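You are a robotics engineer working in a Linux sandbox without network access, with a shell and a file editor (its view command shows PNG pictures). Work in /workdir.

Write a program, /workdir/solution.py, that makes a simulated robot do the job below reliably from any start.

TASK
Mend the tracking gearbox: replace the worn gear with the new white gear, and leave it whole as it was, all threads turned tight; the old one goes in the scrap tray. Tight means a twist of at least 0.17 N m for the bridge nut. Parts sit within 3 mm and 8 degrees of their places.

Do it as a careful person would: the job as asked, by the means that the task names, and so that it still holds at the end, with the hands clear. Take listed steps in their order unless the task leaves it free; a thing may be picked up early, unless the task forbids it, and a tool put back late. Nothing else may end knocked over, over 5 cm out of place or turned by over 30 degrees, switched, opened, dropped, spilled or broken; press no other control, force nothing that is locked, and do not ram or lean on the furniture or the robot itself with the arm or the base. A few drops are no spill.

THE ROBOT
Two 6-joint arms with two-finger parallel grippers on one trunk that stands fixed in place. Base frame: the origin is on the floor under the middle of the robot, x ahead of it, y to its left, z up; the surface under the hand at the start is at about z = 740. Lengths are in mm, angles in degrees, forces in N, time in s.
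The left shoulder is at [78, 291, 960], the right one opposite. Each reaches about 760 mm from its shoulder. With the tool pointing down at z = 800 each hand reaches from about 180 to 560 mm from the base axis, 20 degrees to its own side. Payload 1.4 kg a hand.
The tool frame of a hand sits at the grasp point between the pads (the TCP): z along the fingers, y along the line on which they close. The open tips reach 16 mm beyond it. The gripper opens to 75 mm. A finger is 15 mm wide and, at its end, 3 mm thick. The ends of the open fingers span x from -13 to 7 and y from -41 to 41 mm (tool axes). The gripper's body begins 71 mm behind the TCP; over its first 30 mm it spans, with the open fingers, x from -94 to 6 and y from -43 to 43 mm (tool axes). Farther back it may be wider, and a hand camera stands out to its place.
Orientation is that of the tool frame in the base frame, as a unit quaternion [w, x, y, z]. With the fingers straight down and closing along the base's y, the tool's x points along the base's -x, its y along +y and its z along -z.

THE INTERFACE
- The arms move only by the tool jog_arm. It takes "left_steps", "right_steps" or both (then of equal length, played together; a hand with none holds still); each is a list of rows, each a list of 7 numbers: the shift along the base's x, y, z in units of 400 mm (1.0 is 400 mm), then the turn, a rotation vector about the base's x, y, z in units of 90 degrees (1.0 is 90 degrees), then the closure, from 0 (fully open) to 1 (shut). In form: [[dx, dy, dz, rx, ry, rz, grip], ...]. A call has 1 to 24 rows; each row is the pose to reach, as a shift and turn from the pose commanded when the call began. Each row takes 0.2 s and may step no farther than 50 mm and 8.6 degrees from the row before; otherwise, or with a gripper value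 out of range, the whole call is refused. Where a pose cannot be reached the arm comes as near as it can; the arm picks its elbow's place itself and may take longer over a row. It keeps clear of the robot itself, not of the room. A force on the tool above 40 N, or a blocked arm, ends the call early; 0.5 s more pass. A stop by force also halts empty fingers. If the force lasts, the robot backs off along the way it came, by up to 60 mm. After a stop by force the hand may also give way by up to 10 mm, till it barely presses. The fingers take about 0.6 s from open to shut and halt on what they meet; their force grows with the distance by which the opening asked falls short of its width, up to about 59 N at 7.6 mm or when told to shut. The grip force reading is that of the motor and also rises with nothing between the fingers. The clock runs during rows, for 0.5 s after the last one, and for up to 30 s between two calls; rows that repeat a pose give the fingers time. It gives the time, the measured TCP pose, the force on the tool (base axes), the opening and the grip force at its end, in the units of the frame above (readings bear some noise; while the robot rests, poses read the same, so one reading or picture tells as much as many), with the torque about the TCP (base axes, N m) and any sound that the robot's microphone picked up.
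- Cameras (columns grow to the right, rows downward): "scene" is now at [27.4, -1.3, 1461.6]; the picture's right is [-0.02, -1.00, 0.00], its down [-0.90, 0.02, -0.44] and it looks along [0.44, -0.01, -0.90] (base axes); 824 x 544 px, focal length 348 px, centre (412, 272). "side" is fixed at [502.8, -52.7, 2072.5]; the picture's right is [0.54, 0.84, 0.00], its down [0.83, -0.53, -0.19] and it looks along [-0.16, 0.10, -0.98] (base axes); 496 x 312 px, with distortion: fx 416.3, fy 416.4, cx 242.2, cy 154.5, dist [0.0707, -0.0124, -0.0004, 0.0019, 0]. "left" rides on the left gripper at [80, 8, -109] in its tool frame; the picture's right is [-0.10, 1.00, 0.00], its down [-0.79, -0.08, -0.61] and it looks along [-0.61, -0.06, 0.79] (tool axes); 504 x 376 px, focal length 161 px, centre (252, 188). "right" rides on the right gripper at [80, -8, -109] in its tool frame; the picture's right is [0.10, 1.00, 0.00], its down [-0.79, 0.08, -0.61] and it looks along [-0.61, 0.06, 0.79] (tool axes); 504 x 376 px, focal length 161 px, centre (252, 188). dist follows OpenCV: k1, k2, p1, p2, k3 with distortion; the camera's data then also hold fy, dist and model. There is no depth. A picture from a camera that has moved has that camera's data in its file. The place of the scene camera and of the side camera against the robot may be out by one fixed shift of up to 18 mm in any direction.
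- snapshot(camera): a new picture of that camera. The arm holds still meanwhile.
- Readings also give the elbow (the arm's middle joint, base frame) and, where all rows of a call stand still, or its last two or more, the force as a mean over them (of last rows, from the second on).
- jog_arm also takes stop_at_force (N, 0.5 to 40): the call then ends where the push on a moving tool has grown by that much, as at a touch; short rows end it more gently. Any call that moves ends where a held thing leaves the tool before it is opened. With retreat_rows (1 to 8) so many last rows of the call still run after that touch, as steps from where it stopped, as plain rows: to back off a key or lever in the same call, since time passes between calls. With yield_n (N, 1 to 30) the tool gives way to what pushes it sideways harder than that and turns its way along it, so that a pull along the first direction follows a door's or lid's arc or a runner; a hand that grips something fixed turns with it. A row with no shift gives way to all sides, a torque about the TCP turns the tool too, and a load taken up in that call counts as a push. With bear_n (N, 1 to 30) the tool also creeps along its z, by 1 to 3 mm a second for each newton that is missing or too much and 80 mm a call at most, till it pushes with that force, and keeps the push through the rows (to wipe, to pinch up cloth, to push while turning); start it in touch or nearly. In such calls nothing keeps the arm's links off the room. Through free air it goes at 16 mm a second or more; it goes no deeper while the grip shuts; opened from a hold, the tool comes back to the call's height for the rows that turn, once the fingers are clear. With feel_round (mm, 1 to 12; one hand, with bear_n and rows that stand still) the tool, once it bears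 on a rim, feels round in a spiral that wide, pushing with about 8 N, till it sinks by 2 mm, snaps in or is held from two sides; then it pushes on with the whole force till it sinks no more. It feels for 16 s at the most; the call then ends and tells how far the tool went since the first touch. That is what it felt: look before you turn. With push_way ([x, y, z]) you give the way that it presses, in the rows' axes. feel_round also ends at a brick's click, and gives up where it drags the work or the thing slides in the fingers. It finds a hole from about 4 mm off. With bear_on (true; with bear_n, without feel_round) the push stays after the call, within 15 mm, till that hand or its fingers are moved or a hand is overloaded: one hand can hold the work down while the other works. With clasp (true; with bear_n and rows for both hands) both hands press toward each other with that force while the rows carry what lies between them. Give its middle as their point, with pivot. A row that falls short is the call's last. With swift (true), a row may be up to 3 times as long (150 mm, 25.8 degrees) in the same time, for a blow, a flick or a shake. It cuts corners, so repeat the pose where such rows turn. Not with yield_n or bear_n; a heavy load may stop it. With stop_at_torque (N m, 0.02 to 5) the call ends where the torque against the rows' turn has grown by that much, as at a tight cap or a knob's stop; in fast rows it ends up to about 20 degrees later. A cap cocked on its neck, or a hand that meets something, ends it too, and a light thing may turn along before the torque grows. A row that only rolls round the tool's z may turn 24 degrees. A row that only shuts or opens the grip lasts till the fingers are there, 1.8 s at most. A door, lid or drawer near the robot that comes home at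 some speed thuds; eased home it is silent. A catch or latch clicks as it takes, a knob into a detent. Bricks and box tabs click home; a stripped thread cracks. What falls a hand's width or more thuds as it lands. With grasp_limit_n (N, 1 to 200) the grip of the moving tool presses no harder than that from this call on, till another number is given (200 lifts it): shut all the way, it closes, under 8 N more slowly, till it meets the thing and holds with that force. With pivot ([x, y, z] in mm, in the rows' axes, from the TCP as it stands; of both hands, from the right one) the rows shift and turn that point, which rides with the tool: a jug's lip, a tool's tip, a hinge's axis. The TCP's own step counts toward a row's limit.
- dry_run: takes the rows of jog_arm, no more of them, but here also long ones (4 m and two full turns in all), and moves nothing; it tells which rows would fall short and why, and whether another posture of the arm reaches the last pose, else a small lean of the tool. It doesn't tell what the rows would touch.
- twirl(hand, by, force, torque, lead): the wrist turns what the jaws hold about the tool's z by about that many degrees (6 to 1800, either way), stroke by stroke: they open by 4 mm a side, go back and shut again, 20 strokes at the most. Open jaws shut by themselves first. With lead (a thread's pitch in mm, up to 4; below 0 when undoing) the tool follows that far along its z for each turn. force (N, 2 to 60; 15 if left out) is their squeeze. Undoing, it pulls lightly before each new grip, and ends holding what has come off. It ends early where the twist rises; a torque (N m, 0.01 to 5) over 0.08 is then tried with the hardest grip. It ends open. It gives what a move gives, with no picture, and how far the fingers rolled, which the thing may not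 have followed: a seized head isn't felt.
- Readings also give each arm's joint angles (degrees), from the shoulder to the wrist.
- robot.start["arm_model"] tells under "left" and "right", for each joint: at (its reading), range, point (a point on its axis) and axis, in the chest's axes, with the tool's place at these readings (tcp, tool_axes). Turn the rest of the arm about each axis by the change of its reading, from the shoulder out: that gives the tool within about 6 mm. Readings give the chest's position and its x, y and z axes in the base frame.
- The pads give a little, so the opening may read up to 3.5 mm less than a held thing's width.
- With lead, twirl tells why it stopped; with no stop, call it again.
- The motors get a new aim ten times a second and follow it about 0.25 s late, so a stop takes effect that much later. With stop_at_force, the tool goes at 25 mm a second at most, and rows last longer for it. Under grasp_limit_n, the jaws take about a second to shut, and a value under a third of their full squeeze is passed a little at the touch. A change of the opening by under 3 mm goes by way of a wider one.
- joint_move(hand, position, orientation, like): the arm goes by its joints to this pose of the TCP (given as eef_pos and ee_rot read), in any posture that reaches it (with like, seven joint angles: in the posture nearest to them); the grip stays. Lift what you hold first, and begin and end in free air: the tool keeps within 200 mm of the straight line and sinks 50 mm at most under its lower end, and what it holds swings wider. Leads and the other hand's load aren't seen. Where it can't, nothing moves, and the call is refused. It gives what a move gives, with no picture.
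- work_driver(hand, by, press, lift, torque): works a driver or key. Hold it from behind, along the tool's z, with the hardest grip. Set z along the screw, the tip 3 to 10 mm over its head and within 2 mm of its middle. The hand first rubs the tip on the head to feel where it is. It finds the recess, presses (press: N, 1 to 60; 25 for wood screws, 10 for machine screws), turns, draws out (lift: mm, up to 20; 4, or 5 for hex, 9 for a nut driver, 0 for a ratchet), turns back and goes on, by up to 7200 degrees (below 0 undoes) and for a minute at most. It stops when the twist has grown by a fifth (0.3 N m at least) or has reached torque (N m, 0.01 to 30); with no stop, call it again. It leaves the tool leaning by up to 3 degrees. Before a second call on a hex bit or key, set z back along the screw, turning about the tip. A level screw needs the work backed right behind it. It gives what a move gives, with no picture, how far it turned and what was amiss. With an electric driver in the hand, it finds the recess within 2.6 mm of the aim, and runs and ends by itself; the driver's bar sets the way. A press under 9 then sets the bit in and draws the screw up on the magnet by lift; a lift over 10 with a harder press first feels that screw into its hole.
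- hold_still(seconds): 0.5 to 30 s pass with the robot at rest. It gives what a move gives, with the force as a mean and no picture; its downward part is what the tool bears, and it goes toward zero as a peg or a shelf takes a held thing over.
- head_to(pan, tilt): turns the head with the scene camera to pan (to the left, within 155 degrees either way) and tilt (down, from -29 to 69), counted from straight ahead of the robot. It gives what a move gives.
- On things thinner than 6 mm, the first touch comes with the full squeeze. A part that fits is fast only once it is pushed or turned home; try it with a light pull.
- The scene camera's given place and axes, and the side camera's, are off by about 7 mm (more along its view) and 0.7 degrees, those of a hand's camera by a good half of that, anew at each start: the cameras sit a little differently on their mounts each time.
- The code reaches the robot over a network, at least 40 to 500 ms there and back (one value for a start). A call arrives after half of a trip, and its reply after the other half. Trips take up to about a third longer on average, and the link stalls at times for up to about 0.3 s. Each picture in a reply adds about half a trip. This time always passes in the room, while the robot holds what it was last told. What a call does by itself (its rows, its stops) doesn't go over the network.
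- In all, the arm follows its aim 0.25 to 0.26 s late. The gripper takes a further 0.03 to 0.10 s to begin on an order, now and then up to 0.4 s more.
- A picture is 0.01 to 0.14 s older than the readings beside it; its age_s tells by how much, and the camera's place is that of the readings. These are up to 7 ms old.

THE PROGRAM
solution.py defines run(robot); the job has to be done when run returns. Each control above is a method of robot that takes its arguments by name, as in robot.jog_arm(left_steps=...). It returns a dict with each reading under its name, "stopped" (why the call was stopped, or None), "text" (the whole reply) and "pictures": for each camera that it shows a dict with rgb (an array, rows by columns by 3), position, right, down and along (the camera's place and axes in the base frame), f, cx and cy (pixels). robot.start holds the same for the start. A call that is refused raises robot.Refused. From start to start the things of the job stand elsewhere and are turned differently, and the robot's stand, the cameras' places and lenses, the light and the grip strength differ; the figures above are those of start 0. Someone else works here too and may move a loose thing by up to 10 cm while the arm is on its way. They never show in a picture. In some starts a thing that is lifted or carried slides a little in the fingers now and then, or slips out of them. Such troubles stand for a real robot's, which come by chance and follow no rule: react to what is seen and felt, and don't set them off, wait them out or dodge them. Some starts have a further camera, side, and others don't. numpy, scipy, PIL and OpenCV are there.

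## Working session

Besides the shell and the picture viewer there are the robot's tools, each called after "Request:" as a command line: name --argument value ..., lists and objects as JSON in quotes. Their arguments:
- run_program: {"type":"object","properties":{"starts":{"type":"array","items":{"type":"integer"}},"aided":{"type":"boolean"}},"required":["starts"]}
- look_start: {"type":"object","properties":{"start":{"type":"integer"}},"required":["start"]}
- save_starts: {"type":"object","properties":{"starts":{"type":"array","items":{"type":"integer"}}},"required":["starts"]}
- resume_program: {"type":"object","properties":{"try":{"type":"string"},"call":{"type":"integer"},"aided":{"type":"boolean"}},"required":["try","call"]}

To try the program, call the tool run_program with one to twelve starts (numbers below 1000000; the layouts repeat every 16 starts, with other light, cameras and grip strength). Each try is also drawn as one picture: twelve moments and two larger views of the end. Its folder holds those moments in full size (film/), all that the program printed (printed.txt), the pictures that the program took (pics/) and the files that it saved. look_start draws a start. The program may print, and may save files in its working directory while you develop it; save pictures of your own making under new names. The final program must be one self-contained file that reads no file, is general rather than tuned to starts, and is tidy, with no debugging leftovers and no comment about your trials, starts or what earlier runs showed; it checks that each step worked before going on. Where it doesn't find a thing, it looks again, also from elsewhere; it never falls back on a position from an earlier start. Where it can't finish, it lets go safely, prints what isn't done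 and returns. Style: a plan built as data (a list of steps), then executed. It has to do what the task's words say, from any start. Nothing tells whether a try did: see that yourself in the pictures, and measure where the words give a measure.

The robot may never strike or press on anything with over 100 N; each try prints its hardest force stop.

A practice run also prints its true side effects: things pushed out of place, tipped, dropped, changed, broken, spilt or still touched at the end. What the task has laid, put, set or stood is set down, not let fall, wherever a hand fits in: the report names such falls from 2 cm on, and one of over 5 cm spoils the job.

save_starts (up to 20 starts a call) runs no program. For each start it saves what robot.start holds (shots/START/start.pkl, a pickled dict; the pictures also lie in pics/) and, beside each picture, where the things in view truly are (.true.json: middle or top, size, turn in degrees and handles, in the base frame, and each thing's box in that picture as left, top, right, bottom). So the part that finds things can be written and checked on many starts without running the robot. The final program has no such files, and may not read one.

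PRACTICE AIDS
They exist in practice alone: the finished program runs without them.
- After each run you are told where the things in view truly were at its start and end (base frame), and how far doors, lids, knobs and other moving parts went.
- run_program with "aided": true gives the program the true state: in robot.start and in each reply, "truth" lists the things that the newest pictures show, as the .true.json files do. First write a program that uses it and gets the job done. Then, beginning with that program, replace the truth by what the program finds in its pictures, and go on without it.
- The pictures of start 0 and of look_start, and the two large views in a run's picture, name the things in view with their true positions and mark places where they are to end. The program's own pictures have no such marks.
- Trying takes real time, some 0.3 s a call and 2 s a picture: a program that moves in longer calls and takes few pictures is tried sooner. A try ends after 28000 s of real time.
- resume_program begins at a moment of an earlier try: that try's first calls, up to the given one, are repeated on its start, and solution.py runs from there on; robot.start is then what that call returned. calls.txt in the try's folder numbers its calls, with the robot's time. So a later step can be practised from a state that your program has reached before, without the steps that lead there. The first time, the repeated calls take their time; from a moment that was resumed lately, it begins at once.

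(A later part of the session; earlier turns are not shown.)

```bash
cd /workdir/dev; cat src/d_hand.py
```

```text
# ---------------------------------------------------------------- arms

class Chain:
    """The kinematics of one arm, as its motors read them."""
    JOINTS = [0, 1, 3, 4, 5, 6]

    def __init__(self, start, side):
        model, chest = start["arm_model"][side], np.array(start["chest position"])
        self.zero = np.radians(model["at"])[self.JOINTS]
        self.low, self.high = np.radians(model["range"])[self.JOINTS].T
        self.points = np.array(model["point"])[self.JOINTS] + chest
        self.axes = np.array(model["axis"])[self.JOINTS]
        self.axes /= np.linalg.norm(self.axes, axis=1)[:, None]
        self.tool = pose(turn(turn_of(np.array(model["tool_axes"]).T)), np.array(model["tcp"]) + chest)

    def forward(self, joints):
        """The tool's pose, its Jacobian and a point on each joint's axis."""
        frame, points, axes = np.eye(4), [], []
        for point, axis, angle in zip(self.points, self.axes, joints - self.zero):
            points.append(frame[:3, :3] @ point + frame[:3, 3])
            axes.append(frame[:3, :3] @ axis)
            rotation = turn(axis * angle)
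            frame = frame @ pose(rotation, point - rotation @ point)
        frame, points, axes = frame @ self.tool, np.array(points), np.array(axes)
        return frame, np.vstack([np.cross(axes, frame[:3, 3] - points).T, axes.T]), points

    def backward(self, target, joints=None):
        """Joint angles that reach the target, or None; without a start, those with the elbow up."""
        if joints is None:
            wrist = apply(target, WRIST) - self.points[0]
            bearing = np.arctan2(wrist[1], wrist[0])
            roll = (heading(target) - bearing + np.pi) % (2 * np.pi) - np.pi
            joints = np.array([bearing * self.axes[0, 2], 0.6, 1.4, 0.9, np.pi / 2, -roll * self.axes[0, 2]])
        weights = np.repeat([1.0, 200.0], 3)
        for _ in range(25):
            frame, jacobian, _ = self.forward(joints)
            miss = weights * np.r_[target[:3, 3] - frame[:3, 3],
                                   cv2.Rodrigues(target[:3, :3] @ frame[:3, :3].T)[0].ravel()]
            if np.linalg.norm(miss) < 0.02:
                return joints
            jacobian = jacobian * weights[:, None]
            step = np.linalg.solve(jacobian.T @ jacobian + 4 * np.eye(6), jacobian.T @ miss)
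            joints = np.clip(joints + step / max(1, np.abs(step).max() / 0.4), self.low, self.high)
        return None

    def room(self, joints):
        """How far the joints are from their ends, and the elbow from stretching, in degrees."""
        return np.degrees(min((joints - self.low).min(), (self.high - joints).min(), joints[2] - np.radians(25)))


class Truing:
    """Learns from pictures how far the tool truly lies from where the motors read it.

    A Kalman filter over the weights of a linear model: a motion of the gearbox,
    joint offsets, sag, play, fixed shifts and turns of the tool, and a last term
    that holds only near the present pose.
    """
    WORLD = np.sqrt(spread(18, 0.6))
    LINKS = ((1.3, 1, 2), (1.0, 2, 3), (0.45, 3, 4), (1.1, 5, 6))  # kg, midway between two points

    def __init__(self, chain):
        self.chain = chain
        self.centre = np.zeros(3)
        self.weights = np.zeros(self.terms(chain.zero, np.zeros(6))[1].shape[1])
        self.doubt = np.eye(len(self.weights))

    def terms(self, joints, play):
        frame, jacobian, points = self.chain.forward(joints)
        ends = np.vstack([points, frame[:3, 3]])
        load = np.zeros(6)
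        for mass, first, second in self.LINKS:
            lever = (ends[first] + ends[second]) / 2 - points
            load[:first + 1] -= 0.00981 * mass * np.sum(jacobian[3:].T * np.cross(lever, UP), 1)[:first + 1]
        per_degree = np.radians(jacobian)
        return frame, np.hstack([
            carry(frame[:3, 3] - self.centre) @ self.WORLD,
            per_degree * 1.2,
            per_degree * load * (0, 0.05, 0.1, 0.5, 1.0, 0),
            per_degree * play * (0.15, 0.04, 0.04, 0.08, 0.1, 0.1),
            per_degree * np.sin(joints) * 0.4,
            per_degree * np.cos(joints) * 0.4,
            np.eye(6)[:, 3:] * np.radians(2.5),
            np.kron(np.eye(2), frame[:3, :3]) @ np.sqrt(spread(1, 1)),
            np.sqrt(spread(0.4, 0.15))])

    def pose(self, joints, play):
        frame, terms = self.terms(joints, play)
        return moved(frame, terms @ self.weights)

    def covariance(self, joints, play):
        terms = self.terms(joints, play)[1]
        return terms @ self.doubt @ terms.T

    def wander(self, angle):
        """Forgets the local term as the joints move on."""
        keep = np.ones(len(self.weights))
        keep[-6:] = np.exp(-angle / np.radians(8))
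        self.weights *= keep
        self.doubt = self.doubt * np.outer(keep, keep) + np.diag(1 - keep ** 2)

    def unsettle(self, mm, degrees):
        """Allows for the gearbox having slid and turned on the board."""
        self.doubt[:6, :6] += spread((mm, mm, 0), (0, 0, degrees)) / np.diag(self.WORLD) ** 2

    def learn(self, joints, play, seen, noise):
        frame, terms = self.terms(joints, play)
        gain = self.doubt @ terms.T @ np.linalg.inv(terms @ self.doubt @ terms.T + noise)
        self.weights += gain @ (difference(seen, frame) - terms @ self.weights)
        self.doubt -= gain @ terms @ self.doubt


class Hand:
    """One arm with its gripper and camera. Its poses are true ones, in the gearbox's world."""
    FRICTION = np.radians([0.17, 0.55, 0.45, 0.25, 0.28, 0.26])  # how far each joint trails its command
    PACE = np.radians([3, 1.5, 3, 5, 9, 14])  # how far each may move in a row without swinging past
    OPEN = 75.0

    def __init__(self, robot, side):
        self.robot, self.side = robot, side
        self.sign = 1 if side == "left" else -1
        self.chain = Chain(robot.start, side)
        self.truing = Truing(self.chain)
        axes = np.array([[-0.0976 * self.sign, -0.7875, -0.6087], [0.9952, -0.0770 * self.sign, -0.0598 * self.sign],
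                         [0, -0.6117, 0.7911]])
        self.mount = pose(turn(turn_of(axes)), (80, 8 * self.sign, -109.3))
        self.play = np.zeros(6)
        self.closure = 0.0
        self.landings = 0
        self.joints = self.chain.zero
        self.note(robot.start)
        self.command = self.chain.forward(self.joints)[0]

    def note(self, reply):
        """Takes in the readings; the position, being read more finely, refines the joint angles."""
        self.reply = reply
        joints = np.radians(reply[self.side + "_joint angles"])[Chain.JOINTS]
        frame, jacobian, _ = self.chain.forward(joints)
        reach = jacobian[:3]
        miss = np.array(reply[self.side + "_eef_pos"]) - frame[:3, 3]
        joints = joints + reach.T @ np.linalg.solve(reach @ reach.T + 1e4 * np.eye(3), miss)
        self.truing.wander(np.abs(joints - self.joints).max())
        self.joints = joints
        self.gap = reply[self.side + "_finger_gap"]
        self.torque, self.load = reply[self.side + "_moment"][2], -reply[self.side + "_force"][2]

    @property
    def tool(self):
        return self.truing.pose(self.joints, self.play)

    @property
    def camera(self):
        return self.tool @ self.mount

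    def joints_for(self, target, start):
        """The readings at which the tool, coming from the start, truly has the target's pose; or None."""
        joints, error = start, difference(self.tool, self.chain.forward(self.joints)[0])
        origin = self.joints if start is None else start
        for _ in range(2):
            joints = self.chain.backward(moved(target, -error), joints)
            if joints is None:
                return None
            play = np.where(np.abs(joints - origin) > np.radians(0.2), np.sign(joints - origin), self.play)
            error = self.truing.terms(joints, play)[1] @ self.truing.weights
        return self.chain.backward(moved(target, -error), joints)

    def goal_for(self, target, start):
        joints = self.joints_for(target, start)
        if joints is None:
            raise Trouble(f"the {self.side} hand cannot reach that far")
        return joints

    def settle(self):
        """Waits until the arm has come to rest."""
        for _ in range(8):
            before = np.array(self.reply[self.side + "_eef_pos"])
            self.note(self.robot.hold_still(seconds=0.5))
            if np.linalg.norm(self.reply[self.side + "_eef_pos"] - before) < 0.35:
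                return

    def row(self, frame, closure):
        return [*(difference(frame, self.command) / np.repeat([400, np.pi / 2], 3)), closure]

    def send(self, rows, **options):
        """Plays rows of (commanded pose, closure); tells whether all of them ran."""
        longest = np.array([45, np.radians(8.4)]) * (3 if options.get("swift") else 1)
        steps, last = [], self.command
        for frame, closure in rows:
            way = difference(frame, last)
            count = int(np.max(np.linalg.norm(way.reshape(2, 3), axis=1) / longest)) + 1
            steps += [(moved(last, way * k / count), closure) for k in range(1, count + 1)]
            last = frame
        for k in range(0, len(steps), 24):
            batch = steps[k:k + 24]
            reply = self.robot.jog_arm(**{self.side + "_steps": [self.row(*step) for step in batch]}, **options)
            self.note(reply)
            self.command, self.closure = batch[-1]
            if reply["stopped"] or "out of reach" in reply["text"]:
                self.command, self.landings = self.chain.forward(self.joints)[0], 0
                return False
        return True

    def follow(self, path, touching=False, **options):
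        """Takes the joints along a path, leading each by its friction. A number in it sets the fingers' gap.

        Unless the hand is touching something, where it lands corrects what is known of its command.
        """
        anchor, lead, frame, closure, rows = self.joints, np.zeros(6), self.command, self.closure, []
        for item in path:
            if np.isscalar(item):
                closure = 1 - item / self.OPEN
            else:
                goal, moving = item, np.abs(item - anchor) > np.radians(0.06)
                lead, anchor = np.where(moving, np.sign(item - anchor), lead), np.where(moving, item, anchor)
                frame = self.chain.forward(np.clip(item + lead * self.FRICTION,
                                                   self.chain.low + 0.01, self.chain.high - 0.01))[0]
            rows.append((frame, closure))
        self.play = np.where(lead != 0, lead, self.play)
        done = self.send(rows, **options)
        if done and not touching and lead.any():
            self.settle()
            self.landings += 1
            miss = difference(self.chain.forward(self.joints)[0], self.chain.forward(goal)[0])
            miss[2] = min(miss[2], 5)  # more may be something under the hand
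            self.command = moved(self.command, miss * max(1 / (self.landings + 0.2), 0.25))
        return done

    def line(self, target, step=30.0, start=None):
        """A joint path on which the tool goes straight to the target, step mm a row."""
        joints = self.joints if start is None else start
        here = self.chain.forward(joints)[0]
        way = difference(self.chain.forward(self.goal_for(target, joints))[0], here)
        count = int(max(np.linalg.norm(way[:3]) / step, np.linalg.norm(way[3:]) / np.radians(7))) + 1
        path = []
        for k in range(1, count + 1):
            joints = self.chain.backward(moved(here, way * k / count), joints)
            if joints is None:
                raise Trouble(f"the {self.side} hand cannot go straight there")
            path.append(joints)
        return path

    def sweep(self, start, goal):
        """A path that is straight in the joints, and so within reach, but raised where it would sag below its ends."""
        count = 1
        while True:
            path = [start + (goal - start) * k / count for k in range(count + 1)]
            frames = [self.chain.forward(joints)[0] for joints in path]
            steps = np.array([difference(b, a) for a, b in zip(frames, frames[1:])])
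            over = max(np.linalg.norm(steps[:, :3], axis=1).max() / 36,
                       np.linalg.norm(steps[:, 3:], axis=1).max() / np.radians(7.4))
            if over <= 1:
                break
            count = int(count * over) + 1
        for k, frame in enumerate(frames):
            sag = min(frames[0][2, 3], frames[-1][2, 3]) - frame[2, 3]
            raised = self.chain.backward(shift(z=sag) @ frame, path[k]) if sag > 1 else None
            path[k] = path[k] if raised is None else raised
        return path[1:]

    def glide(self, target, step=30.0, **options):
        return self.follow(self.line(target, step), **options)

    def rise(self, height, step=10.0):
        """Goes straight up to the height, or as nearly so as the arm can."""
        up = shift(z=height - self.tool[2, 3])
        if up[2, 3] > 4:
            try:
                self.glide(up @ self.tool, step)
            except Trouble:
                self.send([(up @ self.command, self.closure)])

    def travel(self, target, height):
        """Goes up to the height, over and down to the target."""
        above = shift(z=max(0, height - target[2, 3])) @ target
        goal = self.goal_for(above, None)
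        self.rise(height)
        path = self.sweep(self.joints, goal)
        if above[2, 3] > target[2, 3]:
            path += self.line(target, 20, goal)
        if not self.follow(path):
            raise Trouble(f"the {self.side} hand did not get there ({self.reply['stopped'] or 'out of reach'})")

    def miss(self, target, lever):
        """How far the tool is from a pose, in mm; height counts little, yaw as at the end of a lever."""
        return np.linalg.norm(difference(target, self.tool) * (1, 1, 0.4, 0, 0, lever))

    def home_in(self, target, lever, tolerance):
        """Comes down onto a pose until it lands within the tolerance.

        Each joint comes from the same side every time, so that its friction acts alike.
        """
        for attempt in range(5):
            if self.miss(target, lever) < tolerance:
                return
            if attempt > 1 and self.tool[2, 3] > target[2, 3] + 6:
                raise Trouble(f"something is in the way of the {self.side} hand")
            goal = self.goal_for(target, self.joints)
            way = goal - self.goal_for(shift(z=8) @ target, goal)
            start = goal - np.where(way < np.radians(-0.03), -1, 1) * np.maximum(np.abs(way), np.radians(0.4))
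            goal = self.goal_for(target, start)
            self.landings = 0
            self.follow([start + (goal - start) * share for share in (0, 0, 0, 0.3, 0.6, 0.85, 1)])
            self.say("home", difference(self.tool, target))

    def path(self, targets):
        """A joint path through poses that lie close together."""
        path = [self.joints]
        for target in targets:
            path.append(self.goal_for(target, path[-1]))
        return path[1:]

    def paced(self, path):
        """The joint path in rows that start and stop gently, at a speed which the arm follows closely."""
        times = np.r_[0, np.cumsum(np.abs(np.diff(path, axis=0) / self.PACE).max(1))]
        share = np.linspace(0, 1, int(times[-1]) + 3)
        moments = times[-1] * (share - 0.11 * np.sin(2 * np.pi * share))
        return list(np.transpose([np.interp(moments, times, angles) for angles in np.transpose(path)]))

    def room_at(self, target):
        """How freely the arm takes this pose, in degrees to its nearest limit."""
        joints = self.chain.backward(target)
        if joints is not None:
            error = self.truing.terms(joints, self.play)[1] @ self.truing.weights
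            joints = self.chain.backward(moved(target, -error), joints)
        return -1 if joints is None else self.chain.room(joints)

    def meets_body(self, target):
        """Asks the robot whether the arm, coming down to this pose, would meet its own body."""
        read = moved(target, np.r_[-4, 0, -8, 0, 0, 0] - difference(self.tool, self.chain.forward(self.joints)[0]))
        rows = [self.row(frame, self.closure) for frame in (shift(z=140) @ read, read)]
        return "body" in self.robot.dry_run(**{self.side + "_steps": rows})["text"]

    def bearing(self, place):
        """The direction from the shoulder to a place, in degrees."""
        return np.degrees(np.arctan2(*(place[:3, 3] - self.chain.points[0])[1::-1]))

    def reach(self, place):
        """The level distance from the shoulder to a place."""
        return np.linalg.norm((place[:3, 3] - self.chain.points[0])[:2])

    def picture(self):
        view = View(self.robot.snapshot(camera=self.side)["pictures"][self.side])
        view.hide(hand_hulls(self.gap), inverse(self.mount))
        return view
```

```bash
cd /workdir/dev; cat src/e_bench.py
```

```text
# ---------------------------------------------------------------- knowing what is where

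class Bench:
    """What is known of the things on the board."""

    def __init__(self, robot):
        self.robot = robot
        self.hands = [Hand(robot, side) for side in ("left", "right")]
        self.table = 740.0
        self.board = self.gearbox = None
        self.scene_error = None  # takes the scene camera's given pose to its true one
        self.seated = {name: 0.0 for name in KINDS if name not in ("white gear", "tray")}  # height over the seat
        self.lying = {}          # poses of the loose things
        self.hints = {}          # places at which to seek a thing that is lost
        self.kept = {}           # spots kept free for parts that are still to be laid down
        self.hand = None         # the working hand, which alone is out over the board
        self.held = None         # name of the part in that hand
        self.hold = None         # its pose in the tool's frame
        self.taken = None        # the same as expected from gripping it
        self.grip = None         # the grip last tried
        self.snags = Counter()   # how often each grip has failed in the present step
        self.trued = set()       # the hands whose cameras have been measured

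    def seat(self, name, height=0.0):
        return self.gearbox @ shift(*KINDS[name].seat) @ shift(z=height)

    def place(self, name):
        """Where a thing is; None if that is not known."""
        if name in self.seated:
            return self.seat(name, np.clip(self.seated[name], 0, KINDS[name].lands or None))
        return self.hand.tool @ self.hold if name == self.held else self.lying.get(name)

    def forget(self, name):
        if self.place(name) is not None:
            self.hints[name] = [self.place(name)]
        self.seated.pop(name, None)
        self.lying.pop(name, None)
        if self.held == name:
            self.held = None

    def assembly(self, without=()):
        """The chassis with the parts that sit on it; the gears, having play, do not lend their edges."""
        solids = CHASSIS + RESTS
        for name in sorted(set(self.seated) - set(without)):
            part = offset_solids(KINDS[name].solids, (inverse(self.gearbox) @ self.place(name))[:3, 3])
            solids = solids + [s._replace(edges=None) if "gear" in name else s for s in part]
        return solids

    def loose(self, without=()):
        return [(place, KINDS[name].solids) for name, place in self.lying.items() if name not in without]

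    def obstacles(self, without=()):
        return [(self.gearbox, self.assembly(without))] + self.loose(without)

    def in_tray(self, place):
        return "tray" in self.lying and np.abs((inverse(self.lying["tray"]) @ place)[:2, 3]).max() < 30

    def supports(self, name):
        """All that a thing could lie on."""
        return self.obstacles([name] if name != "tray" else KINDS) + [(self.board, [BOARD, TABLE])]

    def gap_round(self, name, place):
        """How far a thing at this pose is from touching anything; below 0 where it would be inside something."""
        return clearance(apply(place, skin(KINDS[name].solids)), self.supports(name))

    def rested(self, name, place):
        """The pose close to this one in which a thing lies flat or on its side, on even ground; or None."""
        solids, axis = KINDS[name].solids, place[:3, 2]
        middle = middle_of(place, solids)
        rest = aligned(place, axis * ((0, 0, 1) if abs(axis[2]) > 0.7 else (1, 1, 0)), middle)
        drops = [drop_from(middle + (x, y, 10), self.supports(name)) for x in (-6, 6) for y in (-6, 6)]
        if max(drops) < min(drops) + 1:
            rest[2, 3] += middle[2] + 10 - min(drops) - lowest(rest, solids)
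            if apart(rest, place, solids) < 12 and self.gap_round(name, shift(z=1.5) @ rest) > -1:
                return rest
        return None

    @property
    def safe_height(self):
        """The height at which the tool, with whatever hangs from it, passes over everything."""
        hanging = self.hand.tool[2, 3] - lowest(self.place(self.held), KINDS[self.held].solids) if self.held else 0
        return self.board[2, 3] + STUD_TOP + max(50, hanging + 22)

    def room_for(self, hand, target):
        """How freely an arm takes a pose and the one at the safe height over it, in degrees to its nearest limit."""
        room, above = hand.room_at(target), shift(z=max(self.safe_height - target[2, 3], 0)) @ target
        return min(room, hand.room_at(above) + 3) if room > 0 else room

    def unsettle(self, mm=0.6, degrees=0.25):
        """The gearbox stands loose, so each touch may have moved it a little."""
        for hand in self.hands:
            hand.truing.unsettle(mm, degrees)


class Watcher(Bench):
    """Keeps that knowledge true with the hand cameras."""

    def look(self, at_gearbox=False):
        """Takes a hand picture; trues the arm on the gearbox and checks the held part in it."""
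        view = self.hand.picture()
        if self.held:
            self.check_hold(view)
        if not self.true_up(view, 0.42 if at_gearbox else 0.6) and at_gearbox:
            self.unsettle(4, 1.5)
            if not self.true_up(view, 0.5, wide=True):
                raise Trouble("the gearbox is not where it was")
        return view

    def true_up(self, view, least_share, wide=False):
        """Fits the gearbox to the view, which tells where the working hand truly is."""
        hand = self.hand
        camera = hand.camera
        back = inverse(camera)
        others = [(back @ place, solids) for place, solids in self.loose()]
        if self.held:
            others.append((inverse(hand.mount) @ self.hold, KINDS[self.held].solids))
        guess, solids, centre = back @ self.gearbox, self.assembly(), inverse(hand.mount)[:3, 3]
        doubt = turned(4 * hand.truing.covariance(hand.joints, hand.play) + spread(1.5, 0.5), back[:3, :3])
        start = view.search(guess, solids) if wide else None
        fit = view.fit(guess, solids, others, centre, doubt, (8, 6, 4, 3, 2.5) if wide else (5, 3, 2.5), start)
        self.say("true", None, fit.matched, round(fit.share, 2), "wide" * wide, difference(self.gearbox @ inverse(fit.frame) @ inverse(hand.mount), hand.tool))
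        if fit.matched < 60 or fit.share < least_share:
            return False
        seen = self.gearbox @ inverse(fit.frame) @ inverse(hand.mount)
        noise = np.linalg.inv(fit.information / 1.2 ** 2 + np.linalg.inv(spread(100, 30)))
        hand.truing.learn(hand.joints, hand.play, seen, turned(noise, camera[:3, :3]) + spread(0.1, 0.05))
        return True

    def fit_part(self, view, camera, name, guess, doubt, reaches=(5, 3, 2.5), least=12):
        """Fits a part near a guessed pose, whose doubt is given in the world's axes.

        Gives its pose and the share of its edges that were found there, or 0 for fewer than least points.
        """
        back, solids = inverse(camera), KINDS[name].solids
        others = [(back @ place, body) for place, body in self.obstacles([name])]
        if self.held not in (None, name):
            others.append((back @ self.place(self.held), KINDS[self.held].solids))
        frame = back @ guess
        fit = view.fit(frame, solids, others, middle_of(frame, solids), turned(doubt, back[:3, :3]), reaches)
        return camera @ fit.frame, fit.share * (fit.matched >= least)

    def has_between_fingers(self, name):
        width = self.grip.width(KINDS[name])
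        return abs(self.hand.gap - width) < 3 + 0.05 * width

    def check_grip(self, name):
        if not self.has_between_fingers(name):
            self.forget(name)
            raise Trouble(f"the {name} is not between the fingers")

    def check_hold(self, view):
        """Measures how the held part sits between the fingers, where it may also have slid."""
        hand = self.hand
        self.check_grip(self.held)
        guess = hand.tool @ self.taken
        (place, share), (slid, slid_share) = (
            self.fit_part(view, hand.camera, self.held, guess, turned(doubt, hand.tool[:3, :3]), reaches, least)
            for doubt, reaches, least in ((spread((1.5, 0.25, 0.5), (0.3, 0.6, 0.4)), (5, 3, 2.5), 12),
                                          (spread((6, 0.25, 4), (0.3, 8, 0.4)), (10, 7, 5, 3, 2.5), 25)))
        self.say("hold", self.held, share, difference(inverse(hand.tool) @ place, self.taken), slid_share, difference(inverse(hand.tool) @ slid, self.taken))
        if slid_share > max(0.65, share + 0.25):
            self.hold = self.taken = inverse(hand.tool) @ slid
        elif share > 0.5:
            self.hold = inverse(hand.tool) @ place

    def fit_on_pin(self, view, name, expected):
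        return self.fit_part(view, self.hand.camera, name, self.seat(name, expected), spread((0.4, 0.4, 4), 0.3))

    def height_on_pin(self, view, name, expected, least_share=0.55):
        """How high over its seat a hand picture shows a part; None if it does not show there clearly enough."""
        place, share = self.fit_on_pin(view, name, expected)
        self.say("on pin", name, share, difference(place, self.seat(name)))
        return place[2, 3] - self.seat(name)[2, 3] if share > least_share else None

    def fit_lying(self, view, camera, name, guess):
        """Fits a loose thing near a guess; the plate is tried both ways round."""
        rest = self.rested(name, guess)
        doubt = spread((6, 6, 3), (12, 12, 8)) if rest is None else spread((6, 6, 0.7), (0.4, 0.4, 8))
        place, share = self.fit_part(view, camera, name, guess if rest is None else rest, doubt, (7, 5, 3, 2.5))
        if name == "plate":
            other_way = self.fit_part(view, camera, name, place @ pose(turn(np.pi * UP)), doubt)
            if other_way[1] > share + 0.03:
                return other_way
        return place, share

    def confirm(self, view, camera, name, guess):
        """Takes a loose thing's pose from the view if the thing shows near the guess."""
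        place, share = self.fit_lying(view, camera, name, guess)
        found = share > (0.52 if KINDS[name].solids[0].round else 0.8)
        if found:
            self.lying[name] = place
        self.say("confirm", name, found, share)
        return found

    def watch(self, name, view):
        """Checks in a hand picture that a loose thing lies where it did; gives by how many mm it is off."""
        before = self.lying[name]
        if not self.confirm(view, self.hand.camera, name, before):
            self.forget(name)
            raise Trouble(f"the {name} is not where it was")
        return apart(self.lying[name], before, KINDS[name].solids)


class Seeker(Watcher):
    """Finds the things at the start, and again when they have been moved or have fallen."""
    LOOKOUTS = [(x, y) for y in (-190, 190, -60, 60) for x in (-70, 100)]
    HEIGHTS = np.array([8.0, 27.0, 45.0, 85.0])  # flat on the board, on edge, on the chassis, on top of the gearbox

    def sightings(self, view, camera, name, centre=None, span=400):
        """Level poses, at the centre's height, where a view has a thing's colour in about its shape."""
        centre = apply(self.board, (BOARD.x, 0, 0)) if centre is None else centre
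        return colour_peaks(view, camera, KINDS[name].solids, centre, span, self.obstacles([name]), self.board)

    def rest(self, hand):
        """Brings a hand back beside the board."""
        height = hand.tool[2, 3] if self.board is None else self.safe_height
        hand.travel(pose(pointing_down(0, 10), (240, 305 * hand.sign, self.table + 240)), height)
        if self.hand is hand and not self.held:
            self.hand = None

    def scene(self):
        return View(self.robot.snapshot(camera="scene")["pictures"]["scene"])

    def survey(self):
        """With both hands out of the way, finds the gearbox, the tray and the new gear."""
        for hand in self.hands:
            self.rest(hand)
        self.gearbox = np.eye(4)
        for head in (None, (0, 54), (15, 60), (-15, 60)):
            if head:
                self.robot.head_to(pan=head[0], tilt=head[1])
            view = self.scene()
            fit = find_gearbox(view, self.assembly(), self.table)
            if fit:
                break
        else:
            raise Trouble("the gearbox was not found")
        self.board = self.gearbox = level(view.given @ fit.frame)
        self.scene_error = self.gearbox @ inverse(view.given @ fit.frame)
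        for hand in self.hands:
            hand.truing.centre = self.gearbox[:3, 3]
        camera = self.scene_error @ view.given
        for name in ("tray", "white gear"):
            self.hints[name] = self.sightings(view, camera, name)
            if not any(self.confirm(view, camera, name, guess) for guess in self.hints[name]):
                self.locate(name)

    def review(self):
        """The scene camera finds the gearbox anew and gives hints for the things that are lost."""
        view = self.scene()
        camera = self.scene_error @ view.given
        guess, solids = inverse(camera) @ self.gearbox, self.assembly()
        doubt = turned(spread((40, 40, 0.5), (0.2, 0.2, 15)), guess[:3, :3])
        others = [(inverse(camera) @ place, body) for place, body in self.loose()]
        fit = max((view.fit(guess, solids, others, guess[:3, 3], doubt, (5, 4, 3, 2.5, 2), start)
                   for start in (guess, view.search(guess, solids, 60, range(-16, 17, 4), (1,)))),
                  key=lambda fit: fit.matched)
        self.say("review", None, fit.matched, round(fit.share, 2), difference(camera @ fit.frame, self.gearbox))
        if fit.share > 0.55:
            if np.linalg.norm(difference(camera @ fit.frame, self.gearbox) * (1, 1, 0, 0, 0, POSTS[0])) > 15:
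                self.gearbox = level(camera @ fit.frame)
                self.unsettle(4, 1.5)
            else:
                camera = self.gearbox @ inverse(fit.frame)
        for name in KINDS:
            if self.place(name) is None:
                self.hints[name] = self.hints.get(name, [])[:1] + self.sightings(view, camera, name)

    def hover(self, target):
        """Takes the working hand to a pose, or as near to it as the arm goes freely and clear of everything."""
        hand = self.hand
        for _ in range(40):
            outward = target[:2, 3] - hand.chain.points[0, :2]
            points = apply(target, hand_points(hand.OPEN))
            if clearance(points, self.obstacles()) < (45 if self.held else 15):
                target[2, 3] += 10
            elif points[:, 0].min() < BODY_FRONT or clearance(points, [(self.board, BEHIND_BOARD)]) < 15:
                target[0, 3] += 10 * np.sign(self.board[0, 3] - target[0, 3])
            elif self.room_for(hand, target) < 10:
                target[:2, 3] += 0.06 * outward * (330 / np.linalg.norm(outward) - 1)
            else:
                break
        if not self.held:
            hand.closure = 0.0
        hand.travel(target, self.safe_height)

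    def call_up(self, hand):
        """Makes this the working hand; the first time, it learns its camera and its arm."""
        if self.hand not in (None, hand):
            self.rest(self.hand)
        self.hand = hand
        if hand.side in self.trued:
            return
        seen = 0
        for ahead, aside, yaw, lean in ((-10, 50, -10, 12), (-30, 40, -55, 25), (-20, 80, 25, 20)):
            self.hover(pose(pointing_down(yaw * hand.sign, lean), apply(self.gearbox, (ahead, aside * hand.sign, 150))))
            view = hand.picture()
            if not seen:
                hand.mount = find_mount([view], [hand.gap], hand.mount)[0]
            seen += self.true_up(view, 0.55, wide=True)
        if seen < 2:
            raise Trouble(f"the {hand.side} hand's camera did not find the gearbox")
        self.trued.add(hand.side)

    def peer_at(self, point, distance, aside=0):
        """Takes a picture of a point with the handier hand, its fingers pointing there from that far off."""
        place = shift(*point)
        if not self.held:
            self.call_up(min(self.hands, key=lambda hand: abs(hand.reach(place) - 350) - 60 * (hand is self.hand)))
        hand = self.hand
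        targets = [pose(pointing_down(hand.bearing(place), lean) @ turn(-np.radians(aside) * UP), point)
                   @ shift(z=-distance) for lean in range(10, 35, 4)]
        self.hover(next((target for target in targets if self.room_for(hand, target) > 10), targets[-1]))
        return self.look()

    def has_free_pin(self, name):
        return KINDS[name].seat not in [None] + [KINDS[other].seat for other in self.seated]

    def hunt(self, view, name, centre, span):
        """The likeliest pose of a thing in a hand picture, whichever way up it lies, after its score (2 is perfect).

        Its own pin counts as likelier than other places, and a pose askew as less likely.
        """
        camera, solids, known = self.hand.camera, KINDS[name].solids, self.obstacles([name])
        heights, options = self.board[2, 3] + self.HEIGHTS, [(0.0, None)]
        if self.has_free_pin(name):
            place, share = self.fit_on_pin(view, name, KINDS[name].lands / 2)
            options.append((Patch(view, camera, solids, place, known).score(place) + share + 0.2, place))
        for height in heights - self.HEIGHTS[0] if name == "plate" else centre[2:]:
            for guess in self.sightings(view, camera, name, np.r_[centre[:2], height], span):
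                patch = Patch(view, camera, solids, guess, known)
                for start in patch.likeliest(heights) if solids[0].round else [guess]:
                    for near in (start, self.fit_part(view, camera, name, start, spread(12, 15), (8, 5, 3, 2.5))[0]):
                        place, share = self.fit_lying(view, camera, name, near)
                        if abs(self.gap_round(name, place)) < 6:
                            askew = self.rested(name, place) is None
                            options.append((patch.score(place) + share - 0.15 * askew, place))
        self.say("hunt", name, view, centre, span, options)
        return max(options, key=lambda option: option[0])

    def enter(self, name, place):
        """Notes a thing's pose, as sitting on its pin where it does."""
        kind = KINDS[name]
        if self.has_free_pin(name):
            height = place[2, 3] - self.seat(name)[2, 3]
            in_line = apart(place, self.seat(name, height), kind.solids) < 3.5
            if in_line and place[2, 3] < self.board[2, 3] + kind.pin - 2:
                self.seated[name] = height if height > kind.lands + 2.5 else np.clip(height - 0.3, 0, kind.lands)
                return
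        self.lying[name] = place

    def seek_at(self, name, point):
        """Looks for a thing from above a point of the board, then from close by till it is clear or two looks agree."""
        solids, leads = KINDS[name].solids, []
        for close, aside in ((False, 0), (True, 0), (True, 70), (True, -70)):
            view = self.peer_at(point, 45 if close else 150, aside)
            score, place = self.hunt(view, name, point, 70 if close else 400)
            if score > 1:
                agreeing = [earlier for earlier, lead in leads if apart(place, lead, solids) < 6]
                if close and (score > 1.55 or score + sum(agreeing) > 2.2):
                    return self.enter(name, place)
                leads.append((score, place))
                point = np.r_[place[:2, 3], lowest(place, solids)]
            elif close and not leads:
                return

    def locate(self, name):
        """Where a thing is; if that is not known, it is sought at the likely places, then all over the board."""
        for place in self.hints.get(name, []) + [self.board @ shift(x, y) for x, y in self.LOOKOUTS]:
            if self.place(name) is None:
                self.seek_at(name, np.r_[place[:2, 3], self.board[2, 3]])
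        if self.place(name) is None:
            raise Trouble(f"the {name} was not found")
        return self.place(name)
```

```bash
cd /workdir/dev; cat src/b_models.py; cat src/z_dev.py; cat build.sh; cat exp/full.py exp/first.py
```

```text
# ---------------------------------------------------------------- shapes of the things

COLOURS = {
    "wood": (165, 135, 92), "dark": (58, 62, 70), "steel": (135, 135, 125), "hole": (45, 45, 42),
    "brass": (150, 110, 22), "orange": (190, 75, 25), "blue": (45, 70, 175), "worn": (98, 76, 46),
    "white": (195, 195, 185), "red": (140, 25, 25),
}

# An upright box (half sizes a, b) or cylinder (radius a). "edges" tells which
# of its edges are worth measuring: its "outline", the rims of its "ends", or None.
Solid = namedtuple("Solid", "round colour x y low high a b edges")


def box(colour, x, y, low, high, a, b, edges="outline"):
    return Solid(False, colour, x, y, low, high, a, b, edges)


def cylinder(colour, x, y, low, high, radius, edges="outline"):
    return Solid(True, colour, x, y, low, high, radius, radius, edges)


def hole(y, depth, radius):
    return cylinder("hole", 0, y, -0.02, depth + 0.02, radius, "ends")


def gear_shape(colour, hub, rim=28.4):
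    return [cylinder(colour, 0, 0, 0, 7.5, rim), cylinder(colour, 0, 0, 7.5, 18, hub, None), hole(0, 18, 3.0)]


# The gearbox's frame lies on the board under its middle, y towards the motor.
POSTS = (105.0, -105.0)
SHAFTS = (24.0, -13.5, -51.0)
STUD_TOP, SHAFT_TOP = 90.0, 76.0
CHASSIS = (
    [box("dark", 0, 0, 24, 30.6, 44.4, 119.3), cylinder("brass", 0, 61.5, 33, 41, 9, None)]
    + [cylinder("steel", 0, y, 30.6, 71, 6.8) for y in POSTS]
    + [cylinder("steel", 0, y, 71, STUD_TOP, 3) for y in POSTS]
    + [cylinder("steel", 0, y, 30.6, SHAFT_TOP, 2.5) for y in SHAFTS]
    + [cylinder("hole", x, y, 0, 24, 9, None) for x in (-35, 35) for y in (-108, 108)]
)
RESTS = [box("wood", 110, y, 0, 10, 22, 4, None) for y in (-50, 50)]
BOARD = box("wood", 30, 0, -50, 0, 160, 330, None)
TABLE = box("wood", 0, 0, -50, -9, 900, 900, None)
SURROUNDS = box("wood", -35, 0, -50, 0, 235, 460, None)  # where a fallen part is sought
BEHIND_BOARD = [box("wood", 305, 0, 0, 260, 100, 330, None)]
NUT = [cylinder("brass", 0, 0, 4.3, 14.8, 12.35), cylinder("brass", 0, 0, 0, 4.3, 7, None), hole(0, 14.8, 3.6)]
PLATE = [box("steel", 0, 0, 0, 6, 12.1, 118.1)] + [hole(y, 6, 3.6) for y in SHAFTS]
TRAY = ([box("red", 0, 0, 0, 4, 53.3, 53.3, None)]
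        + [box("red", s * 51.3, 0, 1.5, 24, 2, 50) for s in (-1, 1)]
        + [box("red", 0, s * 51.3, 1.5, 24, 50, 2) for s in (-1, 1)])

PITCH, THREAD = 1.0, 6.0  # of the studs: a nut comes free this high over its seat

# seat: the part's foot in the gearbox's frame; pin: top of what it slides onto;
# width: across the grip; tips: height of the fingertips over its foot when held;
# lands: how high over its seat it comes to rest when it is put on.
Kind = namedtuple("Kind", "solids seat pin width tips lands", defaults=[None] * 4 + [0.0])
KINDS = {
    "left nut": Kind(NUT, (0, POSTS[0], 77), STUD_TOP, 23.5, 3.5, THREAD),
    "right nut": Kind(NUT, (0, POSTS[1], 77), STUD_TOP, 23.5, 3.5, THREAD),
    "plate": Kind(PLATE, (0, 0, 71), STUD_TOP, 23, 0.0),
    "orange gear": Kind(gear_shape("orange", 7), (0, SHAFTS[2], 51), SHAFT_TOP, 17.5, 9.5),
    "blue gear": Kind(gear_shape("blue", 9), (0, SHAFTS[1], 42), SHAFT_TOP, 17.5, 9.5),
    "worn gear": Kind(gear_shape("worn", 9, 27), (0, SHAFTS[0], 33), SHAFT_TOP, 17.5, 9.5),
    "white gear": Kind(gear_shape("white", 9), (0, SHAFTS[0], 33), SHAFT_TOP, 17.5, 9.5),
    "tray": Kind(TRAY),
}


def offset_solids(solids, by):
    return [s._replace(x=s.x + by[0], y=s.y + by[1], low=s.low + by[2], high=s.high + by[2]) for s in solids]


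def middle_of(place, solids):
    """The middle of a thing's widest solid."""
    return apply(place, (0, 0, (solids[0].low + solids[0].high) / 2))


def lowest(place, solids):
    """The height of a thing's lowest point."""
    slope = np.abs(place[2, :2])
    return min(apply(place, (s.x, s.y, z))[2] - (s.a * np.hypot(*slope) if s.round else slope @ (s.a, s.b))
               for s in solids for z in (s.low, s.high))


def apart(one, other, solids):
    """How far two poses of a thing differ, in mm; a round thing's spin does not count."""
    main = solids[0]
    points = [(0, 0, main.high), (0, 0, main.high + 15)] + ([] if main.round else [(0, main.b / 2, 0)])
    return np.linalg.norm(apply(one, points) - apply(other, points), axis=1).max()


def attitudes():
    """Rotations that point a thing's axis in all directions, about 30 degrees apart."""
    return [turn(bearing * UP) @ turn((0, slant, 0)) for slant in np.radians(np.arange(0, 181, 30))
            for bearing in np.linspace(0, 2 * np.pi, int(11 * np.sin(slant) + 1.5), endpoint=False)]


def footprint(solids, spacing=6.0):
    """Points that cover a thing as seen from above, at the height of its widest solid's top."""
    main = solids[0]
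    x, y = np.meshgrid(*(np.linspace(-half, half, int(2 * half / spacing) + 2) for half in (main.a, main.b)))
    if main.round:
        x, y = np.array([x, y]) * np.maximum(np.abs(x), np.abs(y)) / (np.hypot(x, y) + 1e-9)
    return np.c_[x.ravel(), y.ravel(), np.full(x.size, main.high)]


def skin(solids):
    """Points on the top and bottom faces of a thing's solids."""
    return np.vstack([footprint([s]) * (1, 1, 0) + (s.x, s.y, z)
                      for s in solids if s.colour != "hole" for z in (s.low, s.high)])


def ray_depth(solid, origin, rays):
    """How far along each ray the solid is met (infinite where it is missed)."""
    x, y = origin[0] - solid.x, origin[1] - solid.y
    with np.errstate(divide="ignore", invalid="ignore"):
        spans = [((solid.low - origin[2]) / rays[:, 2], (solid.high - origin[2]) / rays[:, 2])]
        if solid.round:
            a, b = rays[:, 0] ** 2 + rays[:, 1] ** 2, x * rays[:, 0] + y * rays[:, 1]
            root = np.sqrt(b * b - a * (x * x + y * y - solid.a ** 2))
            spans.append(((-b - root) / a, (-b + root) / a))
        else:
            spans.append(((-solid.a - x) / rays[:, 0], (solid.a - x) / rays[:, 0]))
            spans.append(((-solid.b - y) / rays[:, 1], (solid.b - y) / rays[:, 1]))
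        enter = np.max([np.minimum(*span) for span in spans], 0)
        leave = np.min([np.maximum(*span) for span in spans], 0)
        return np.where((enter < leave) & (enter > 0), enter, np.inf)


def inside(solid, frame, points):
    """How far inside a box's rim each point lies, as seen from above."""
    return ((solid.a, solid.b) - np.abs(apply(inverse(frame), points)[..., :2] - (solid.x, solid.y))).min(-1)


def drop_from(point, bodies):
    """How far below a point the first of the bodies lies."""
    down = np.array([[1e-4, 1e-4, -1]])
    return min(ray_depth(solid, apply(inverse(frame), point), down @ frame[:3, :3])[0]
               for frame, solids in bodies for solid in solids)


def clearance(points, bodies):
    """The least distance from any of the points to any solid of the bodies."""
    least = np.inf
    for frame, solids in bodies:
        local = apply(inverse(frame), points)
        for s in solids:
            x, y = np.abs(local[:, 0] - s.x), np.abs(local[:, 1] - s.y)
            z = np.maximum(s.low - local[:, 2], local[:, 2] - s.high)
            gaps = np.c_[np.hypot(x, y) - s.a, z] if s.round else np.c_[x - s.a, y - s.b, z]
            least = min(least, (np.linalg.norm(np.maximum(gaps, 0), axis=1) + np.minimum(gaps.max(1), 0)).min())
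    return least


def segment(start, end, outward, count):
    """Points on a straight edge, each with the edge's direction and its outward side."""
    start, end = np.array(start, float), np.array(end, float)
    along = (end - start) / np.linalg.norm(end - start)
    points = start + (end - start) * ((np.arange(count) + 0.5) / count)[:, None]
    return np.hstack([points, np.tile(np.r_[along, outward], (count, 1))])


def outline(solid, eye, spacing=2.5):
    """Edge points of a solid as seen from the eye, in the form that segment gives."""
    middle = np.array([solid.x, solid.y, (solid.low + solid.high) / 2])
    half = np.array([solid.a, solid.b, (solid.high - solid.low) / 2])
    eye = eye - middle
    rows = []

    def straight(centre, reach, outward):
        count = max(1, int(2 * np.linalg.norm(reach) / spacing))
        rows.append(segment(middle + centre - reach, middle + centre + reach, outward, count))

    if not solid.round:
        axes = np.eye(3)
        for i, j, k in ((0, 1, 2), (0, 2, 1), (1, 2, 0)):
            for si, sj in ((-1, -1), (-1, 1), (1, -1), (1, 1)):
                if (si * eye[i] > half[i]) != (sj * eye[j] > half[j]):
                    outward = si * axes[i] + sj * axes[j]
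                    straight(outward * half, axes[k] * half[k], outward)
        return np.vstack(rows)
    angles = np.linspace(0, 2 * np.pi, max(16, int(9 * solid.a / spacing)), endpoint=False)
    radial = np.c_[np.cos(angles), np.sin(angles), 0 * angles]
    around = np.cross(UP, radial)
    if solid.edges == "ends":
        return np.hstack([middle + radial * solid.a + np.sign(eye[2]) * half[2] * UP, around, radial])
    for end in (-1, 1):
        shown = (radial @ eye > solid.a) != (end * eye[2] > half[2])
        rows.append(np.hstack([middle + radial * solid.a + end * half[2] * UP, around, radial + end * UP])[shown])
    distance = np.hypot(eye[0], eye[1])
    if distance > 1.2 * solid.a:
        for side in (-1, 1):
            angle = np.arctan2(eye[1], eye[0]) + side * np.arccos(solid.a / distance)
            outward = np.array([np.cos(angle), np.sin(angle), 0])
            straight(outward * solid.a, half[2] * UP, outward)
    return np.vstack(rows)


# ---------------------------------------------------------------- shape of the hand (tool frame)

TIP = 15.0
WRIST = (-44, 0, -166)
BODY_FRONT = 175.0  # a hand that comes nearer to the robot than this x may meet its body


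def finger_back(z):
    return -8.5 - 0.87 * np.maximum(12.5 - z, 0)


def finger_thickness(z):
    return 2.8 + 0.18 * (14 - z) + 0.24 * np.maximum(-13.5 - z, 0)


def finger_edges(gap):
    """The edges of the two fingers that the hand's own camera sees."""
    g = gap / 2
    one = np.vstack([
        segment((6, g + 2.7, 13), (6, g + 7.3, -12.5), (0, 1, 0), 14),
        segment((6, g + 8.2, -14.5), (6, g + 21.5, -46.5), (0, 1, 0), 20),
        segment((6, g + 0.3, 14.25), (6, g + 2.5, 14.25), (0, 0, 1), 3),
        segment((4, g - 0.2, 14), (-7, g - 0.2, 14), (0, -1, 0), 5),
        segment((-10.5, g + 0.2, 10.4), (-22, g + 0.35, -2.7), (0, -1, 0), 9)])
    return np.vstack([one, one * np.tile([1, -1, 1], 3)])


def hand_hulls(gap):
    """Corner points of convex pieces that together cover the hand as its camera sees it."""
    hulls = [[(x, y, z) for x in (7, -60) for y in (-75, 75) for z in (-58, -105)]]
    for side in (-1, 1):
        for heights in ((14.3, -13.5), (-13.5, -72)):
            hulls.append([(x, side * (gap / 2 + y), z) for z in heights
                          for x in (6, finger_back(z)) for y in (0, finger_thickness(z))])
    return hulls


def hand_points(gap):
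    """Points on the fingers, the gripper's body, the camera and the wrist, to test for clearance."""
    points = [(x, side * (gap / 2 + y), z) for z in np.arange(TIP, -60, -5) for side in (-1, 1)
              for x in np.linspace(finger_back(z), 7, int(-finger_back(z) / 6) + 2)
              for y in (0, finger_thickness(z))]
    points += [(x, y, -60) for x in np.linspace(-94, 6, 11) for y in np.linspace(-60, 60, 13)]
    points += [(80 + x, y, -109 + z) for x in (-18, 0, 18) for y in (-24, -12, 0, 12, 24) for z in (-18, 0, 18)]
    return np.array(points + [WRIST])


# ---------------------------------------------------------------- dev harness
import pickle, time, os, sys, copy
np.set_printoptions(precision=1, suppress=True, linewidth=170)
DEV = {"calls": 0, "log": [], "fits": [], "hunts": [], "t0": time.time()}
class Spy:
    def __init__(s, robot): s._r = robot; s.start = robot.start; s.Refused = robot.Refused
    def __getattr__(s, name):
        f = getattr(s._r, name)
        def call(**kw):
            fumble = name == "jog_arm" and DEV.get("fumble") and DEV["fumble"](kw)
            r = f(**kw); DEV["calls"] += 1; DEV["log"].append((DEV["calls"], name, kw, r))
            if fumble: r["stopped"] = "own drop"; print("FUMBLE", DEV["calls"], fumble)
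            if name == "dry_run": return r
            if "time" in r: DEV["time"] = r["time"]
            for line in r["text"].split("\n"):
                if not line.startswith(("stops so far", "time:", "left_", "right_", "chest", "head pan", "taken", "left joints", "right joints")): print("   NOTE", DEV["calls"], line[:300])
            if name == "snapshot": DEV["pic"] = DEV["calls"]
            DEV["truth"] = r.get("truth")
            return r
        return call
_fit = View.fit
def _spy_fit(s, guess, solids, others, centre, doubt, *a, **k):
    f = _fit(s, guess, solids, others, centre, doubt, *a, **k)
    if sys._getframe(2).f_code.co_name != "hunt" and sys._getframe(3).f_code.co_name != "hunt": DEV["fits"].append(dict(pic=DEV.get("pic"), guess=guess, solids=[tuple(x) for x in solids], others=[(T, [tuple(x) for x in S]) for T, S in others], frame=f.frame, centre=centre, doubt=doubt, matched=f.matched, share=f.share, free=np.packbits(s.free > .5)))
    return f
View.fit = _spy_fit
def mark(job, label):
    st = {k: v for k, v in job.__dict__.items() if k not in ("robot", "hands", "hand")}
    st["hand"] = job.hand.side if job.hand else None
    st["snags"] = Counter()
    if st.get("grip"): st["grip"] = (st["grip"].hand.side,) + tuple(st["grip"][1:])
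    hs = [dict({k: v for k, v in h.__dict__.items() if k not in ("robot", "chain", "truing")}, _chain=h.chain.__dict__, _truing={k: v for k, v in h.truing.__dict__.items() if k != "chain"}) for h in job.hands]
    pickle.dump((st, hs, DEV["calls"], DEV.get("chassis")), open("state_%d.pkl" % DEV["calls"], "wb"))
    print("MARK %s: call %d, sim %.0f s, real %.0f s" % (label, DEV["calls"], DEV.get("time", 0), time.time() - DEV["t0"]))
def restore(robot, path):
    st, hs, DEV["calls"], DEV["chassis"] = pickle.load(open(path, "rb"))
    job = Job.__new__(Job); job.hints = {}; job.kept = {}; job.__dict__.update(st); job.robot = robot; job.hands = []
    for d in hs:
        h = Hand.__new__(Hand); h.chain = Chain.__new__(Chain); h.chain.__dict__.update(d.pop("_chain")); h.truing = Truing.__new__(Truing); h.truing.__dict__.update(d.pop("_truing")); h.truing.chain = h.chain
        h.__dict__.update(d); h.robot = robot; job.hands.append(h)
    job.hand = {h.side: h for h in job.hands}.get(st["hand"])
    if st.get("grip"): job.grip = Grip({h.side: h for h in job.hands}[st["grip"][0]], *st["grip"][1:])
    return job
def tell(*names):
    for t in DEV.get("truth") or []:
        if t["name"] in names and "centre" in t: print("   truth", t["name"], t["centre"], t.get("yaw"), t.get("tilt"))
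def state(h, label=""):
    r = h.reply; s = h.side
    print("  %-12s t=%.0f tool %s F %s M %s gap %.1f grip %.1f lag %s" % (label, r["time"], h.tool[:3,3], r[s+"_force"], r[s+"_moment"], h.gap, r[s+"_gripper_force"], deg(difference(h.chain.forward(h.joints)[0], h.command))))
TRUE_NAMES = {"left nut": "bridge nut", "right nut": "bridge nut", "plate": "bridge plate", "tray": "scrap tray"}
HALF = {"left nut": 7.4, "right nut": 7.4, "plate": 3, "tray": 12.3}
def truth_of(job, name, place=None):
    T = [t for t in DEV.get("truth") or [] if "centre" in t]
    for t in T:
        if t["name"] == "gearbox chassis" and DEV.get("chassis") is None: DEV["chassis"] = np.array(t["centre"]) - (0, 0, 45)
        if t["name"] == "gearbox chassis": DEV["now"] = t
    if name is None:
        t = DEV.get("now")
        return "| chassis moved %s yaw %d tilt %d" % (np.array(t["centre"]) - (0, 0, 45) - DEV["chassis"], t["yaw"] + 90, t["tilt"]) if t else ""
    place = job.place(name) if place is None else place
    if DEV.get("chassis") is None: return ""
    if place is None: return "| unknown; true %s" % [(np.array(t["centre"]) - DEV["chassis"], t["tilt"]) for t in T if t["name"] == TRUE_NAMES.get(name, name)]
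    origin = np.array(DEV["now"]["centre"]) - (0, 0, 45) if DEV.get("now") else DEV["chassis"]
    mine = apply(inverse(job.gearbox) @ place, (0, 0, HALF.get(name, 9)))
    T = [t for t in T if t["name"] == TRUE_NAMES.get(name, name)]
    if not T: return "| mine %s" % np.round(mine, 1)
    t = min(T, key=lambda t: np.linalg.norm(np.array(t["centre"]) - origin - mine))
    c = np.array(t["centre"]) - origin
    return "| true %s yaw %d tilt %d err %s mytilt %.1f" % (c.astype(int), t["yaw"], t["tilt"], np.round(mine - c, 1), np.degrees(tilt(place)))
def _say(job, label, name, *words):
    if label == "MARK": return mark(job, "%d %s" % words)
    if label == "TROUBLE": print("TROUBLE", DEV["calls"], repr(words[0])); DEV.setdefault("troubles", []).append((DEV["calls"], str(words[0]))); return mark(job, "trouble")
    if label == "hunt":
        view, centre, span, options = words; score, place = max(options, key=lambda o: o[0])
        DEV["hunts"].append(dict(pic=DEV["pic"], name=name, centre=centre, span=span, free=np.packbits(view.free > .5), camera=job.hand.camera, truth=DEV.get("truth"), chassis=DEV.get("chassis"), options=options,
                                 state={k: copy.deepcopy(getattr(job, k)) for k in ("board", "gearbox", "seated", "lying")}))
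        if place is None or score < 1: return print("  %d hunt %s span %d nothing; best %s" % (DEV["calls"], name, span, sorted(round(o[0], 2) for o in options[1:])[-1:]), truth_of(job, name))
        rivals = [o[0] for o in options[1:] if apart(o[1], place, KINDS[name].solids) > 10]
        return print("  %d hunt %s span %d score %.2f rival %.2f" % (DEV["calls"], name, span, score, max(rivals + [0])), truth_of(job, name, place))
    h = job.hand or job.hands[0]; r = h.reply
    words = [deg(w) if isinstance(w, np.ndarray) and w.shape == (6,) else round(float(w), 2) if isinstance(w, float) else w for w in words]
    print("  %d %s %s" % (DEV["calls"], label, name or ""), *words, "%s gap %.1f Fz %.0f Mz %.2f" % (h.side[0].upper(), h.gap, r[h.side + "_force"][2], r[h.side + "_moment"][2]), truth_of(job, name))
Bench.say = _say
Hand.say = lambda h, label, d: print('  %d %s' % (DEV['calls'], label), deg(d))
def dump():
    for n, name, kw, r in DEV["log"]:
        r.pop("text", None) if not r.get("stopped") else None
    pickle.dump(dict(log=DEV["log"], fits=DEV["fits"], hunts=DEV["hunts"]), open("log.pkl", "wb"))
def deg(v): return np.r_[v[:3], np.degrees(v[3:])]
def start_number(): return int(os.getcwd().split("start")[-1])
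#!/bin/bash
# build.sh experiment.py -> dev solution ; build.sh (no args) -> final
cd /workdir/dev
python3 - "$1" <<'P'
import glob, re, sys
parts = [open(f).read().strip("\n") for f in sorted(glob.glob("src/[a-y]_*.py"))]
text = "\n\n\n".join(parts) + "\n"
if sys.argv[1]:
    text += "\n\n" + open("src/z_dev.py").read() + open(sys.argv[1]).read()
else:
    text = "".join(l for l in text.splitlines(True) if not re.match(r" *(self|job)\.say\(", l))
open("../solution.py", "w").write(text)
P
python3 -m py_compile ../solution.py; rm -rf ../__pycache__
import traceback, sys
_run = run
def run(robot):
    out = sys.stdout; sys.stdout = open("trace.txt", "w", buffering=1)
    try: _run(Spy(robot))
    except Exception: traceback.print_exc(file=sys.stdout)
    finally:
        dump(); sys.stdout = out
        print(open("trace.txt").read().strip().split("\n")[-1][:200], DEV.get("time"), DEV.get("troubles"))
import traceback, sys
_run = run
del PLAN[8:]
def run(robot):
    out = sys.stdout; sys.stdout = open("trace.txt", "w", buffering=1)
    try: _run(Spy(robot))
    except Exception: traceback.print_exc(file=sys.stdout)
    finally:
        dump(); sys.stdout = out
        print(open("trace.txt").read().strip().split("\n")[-1][:200], DEV.get("time"), DEV.get("troubles"))
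```

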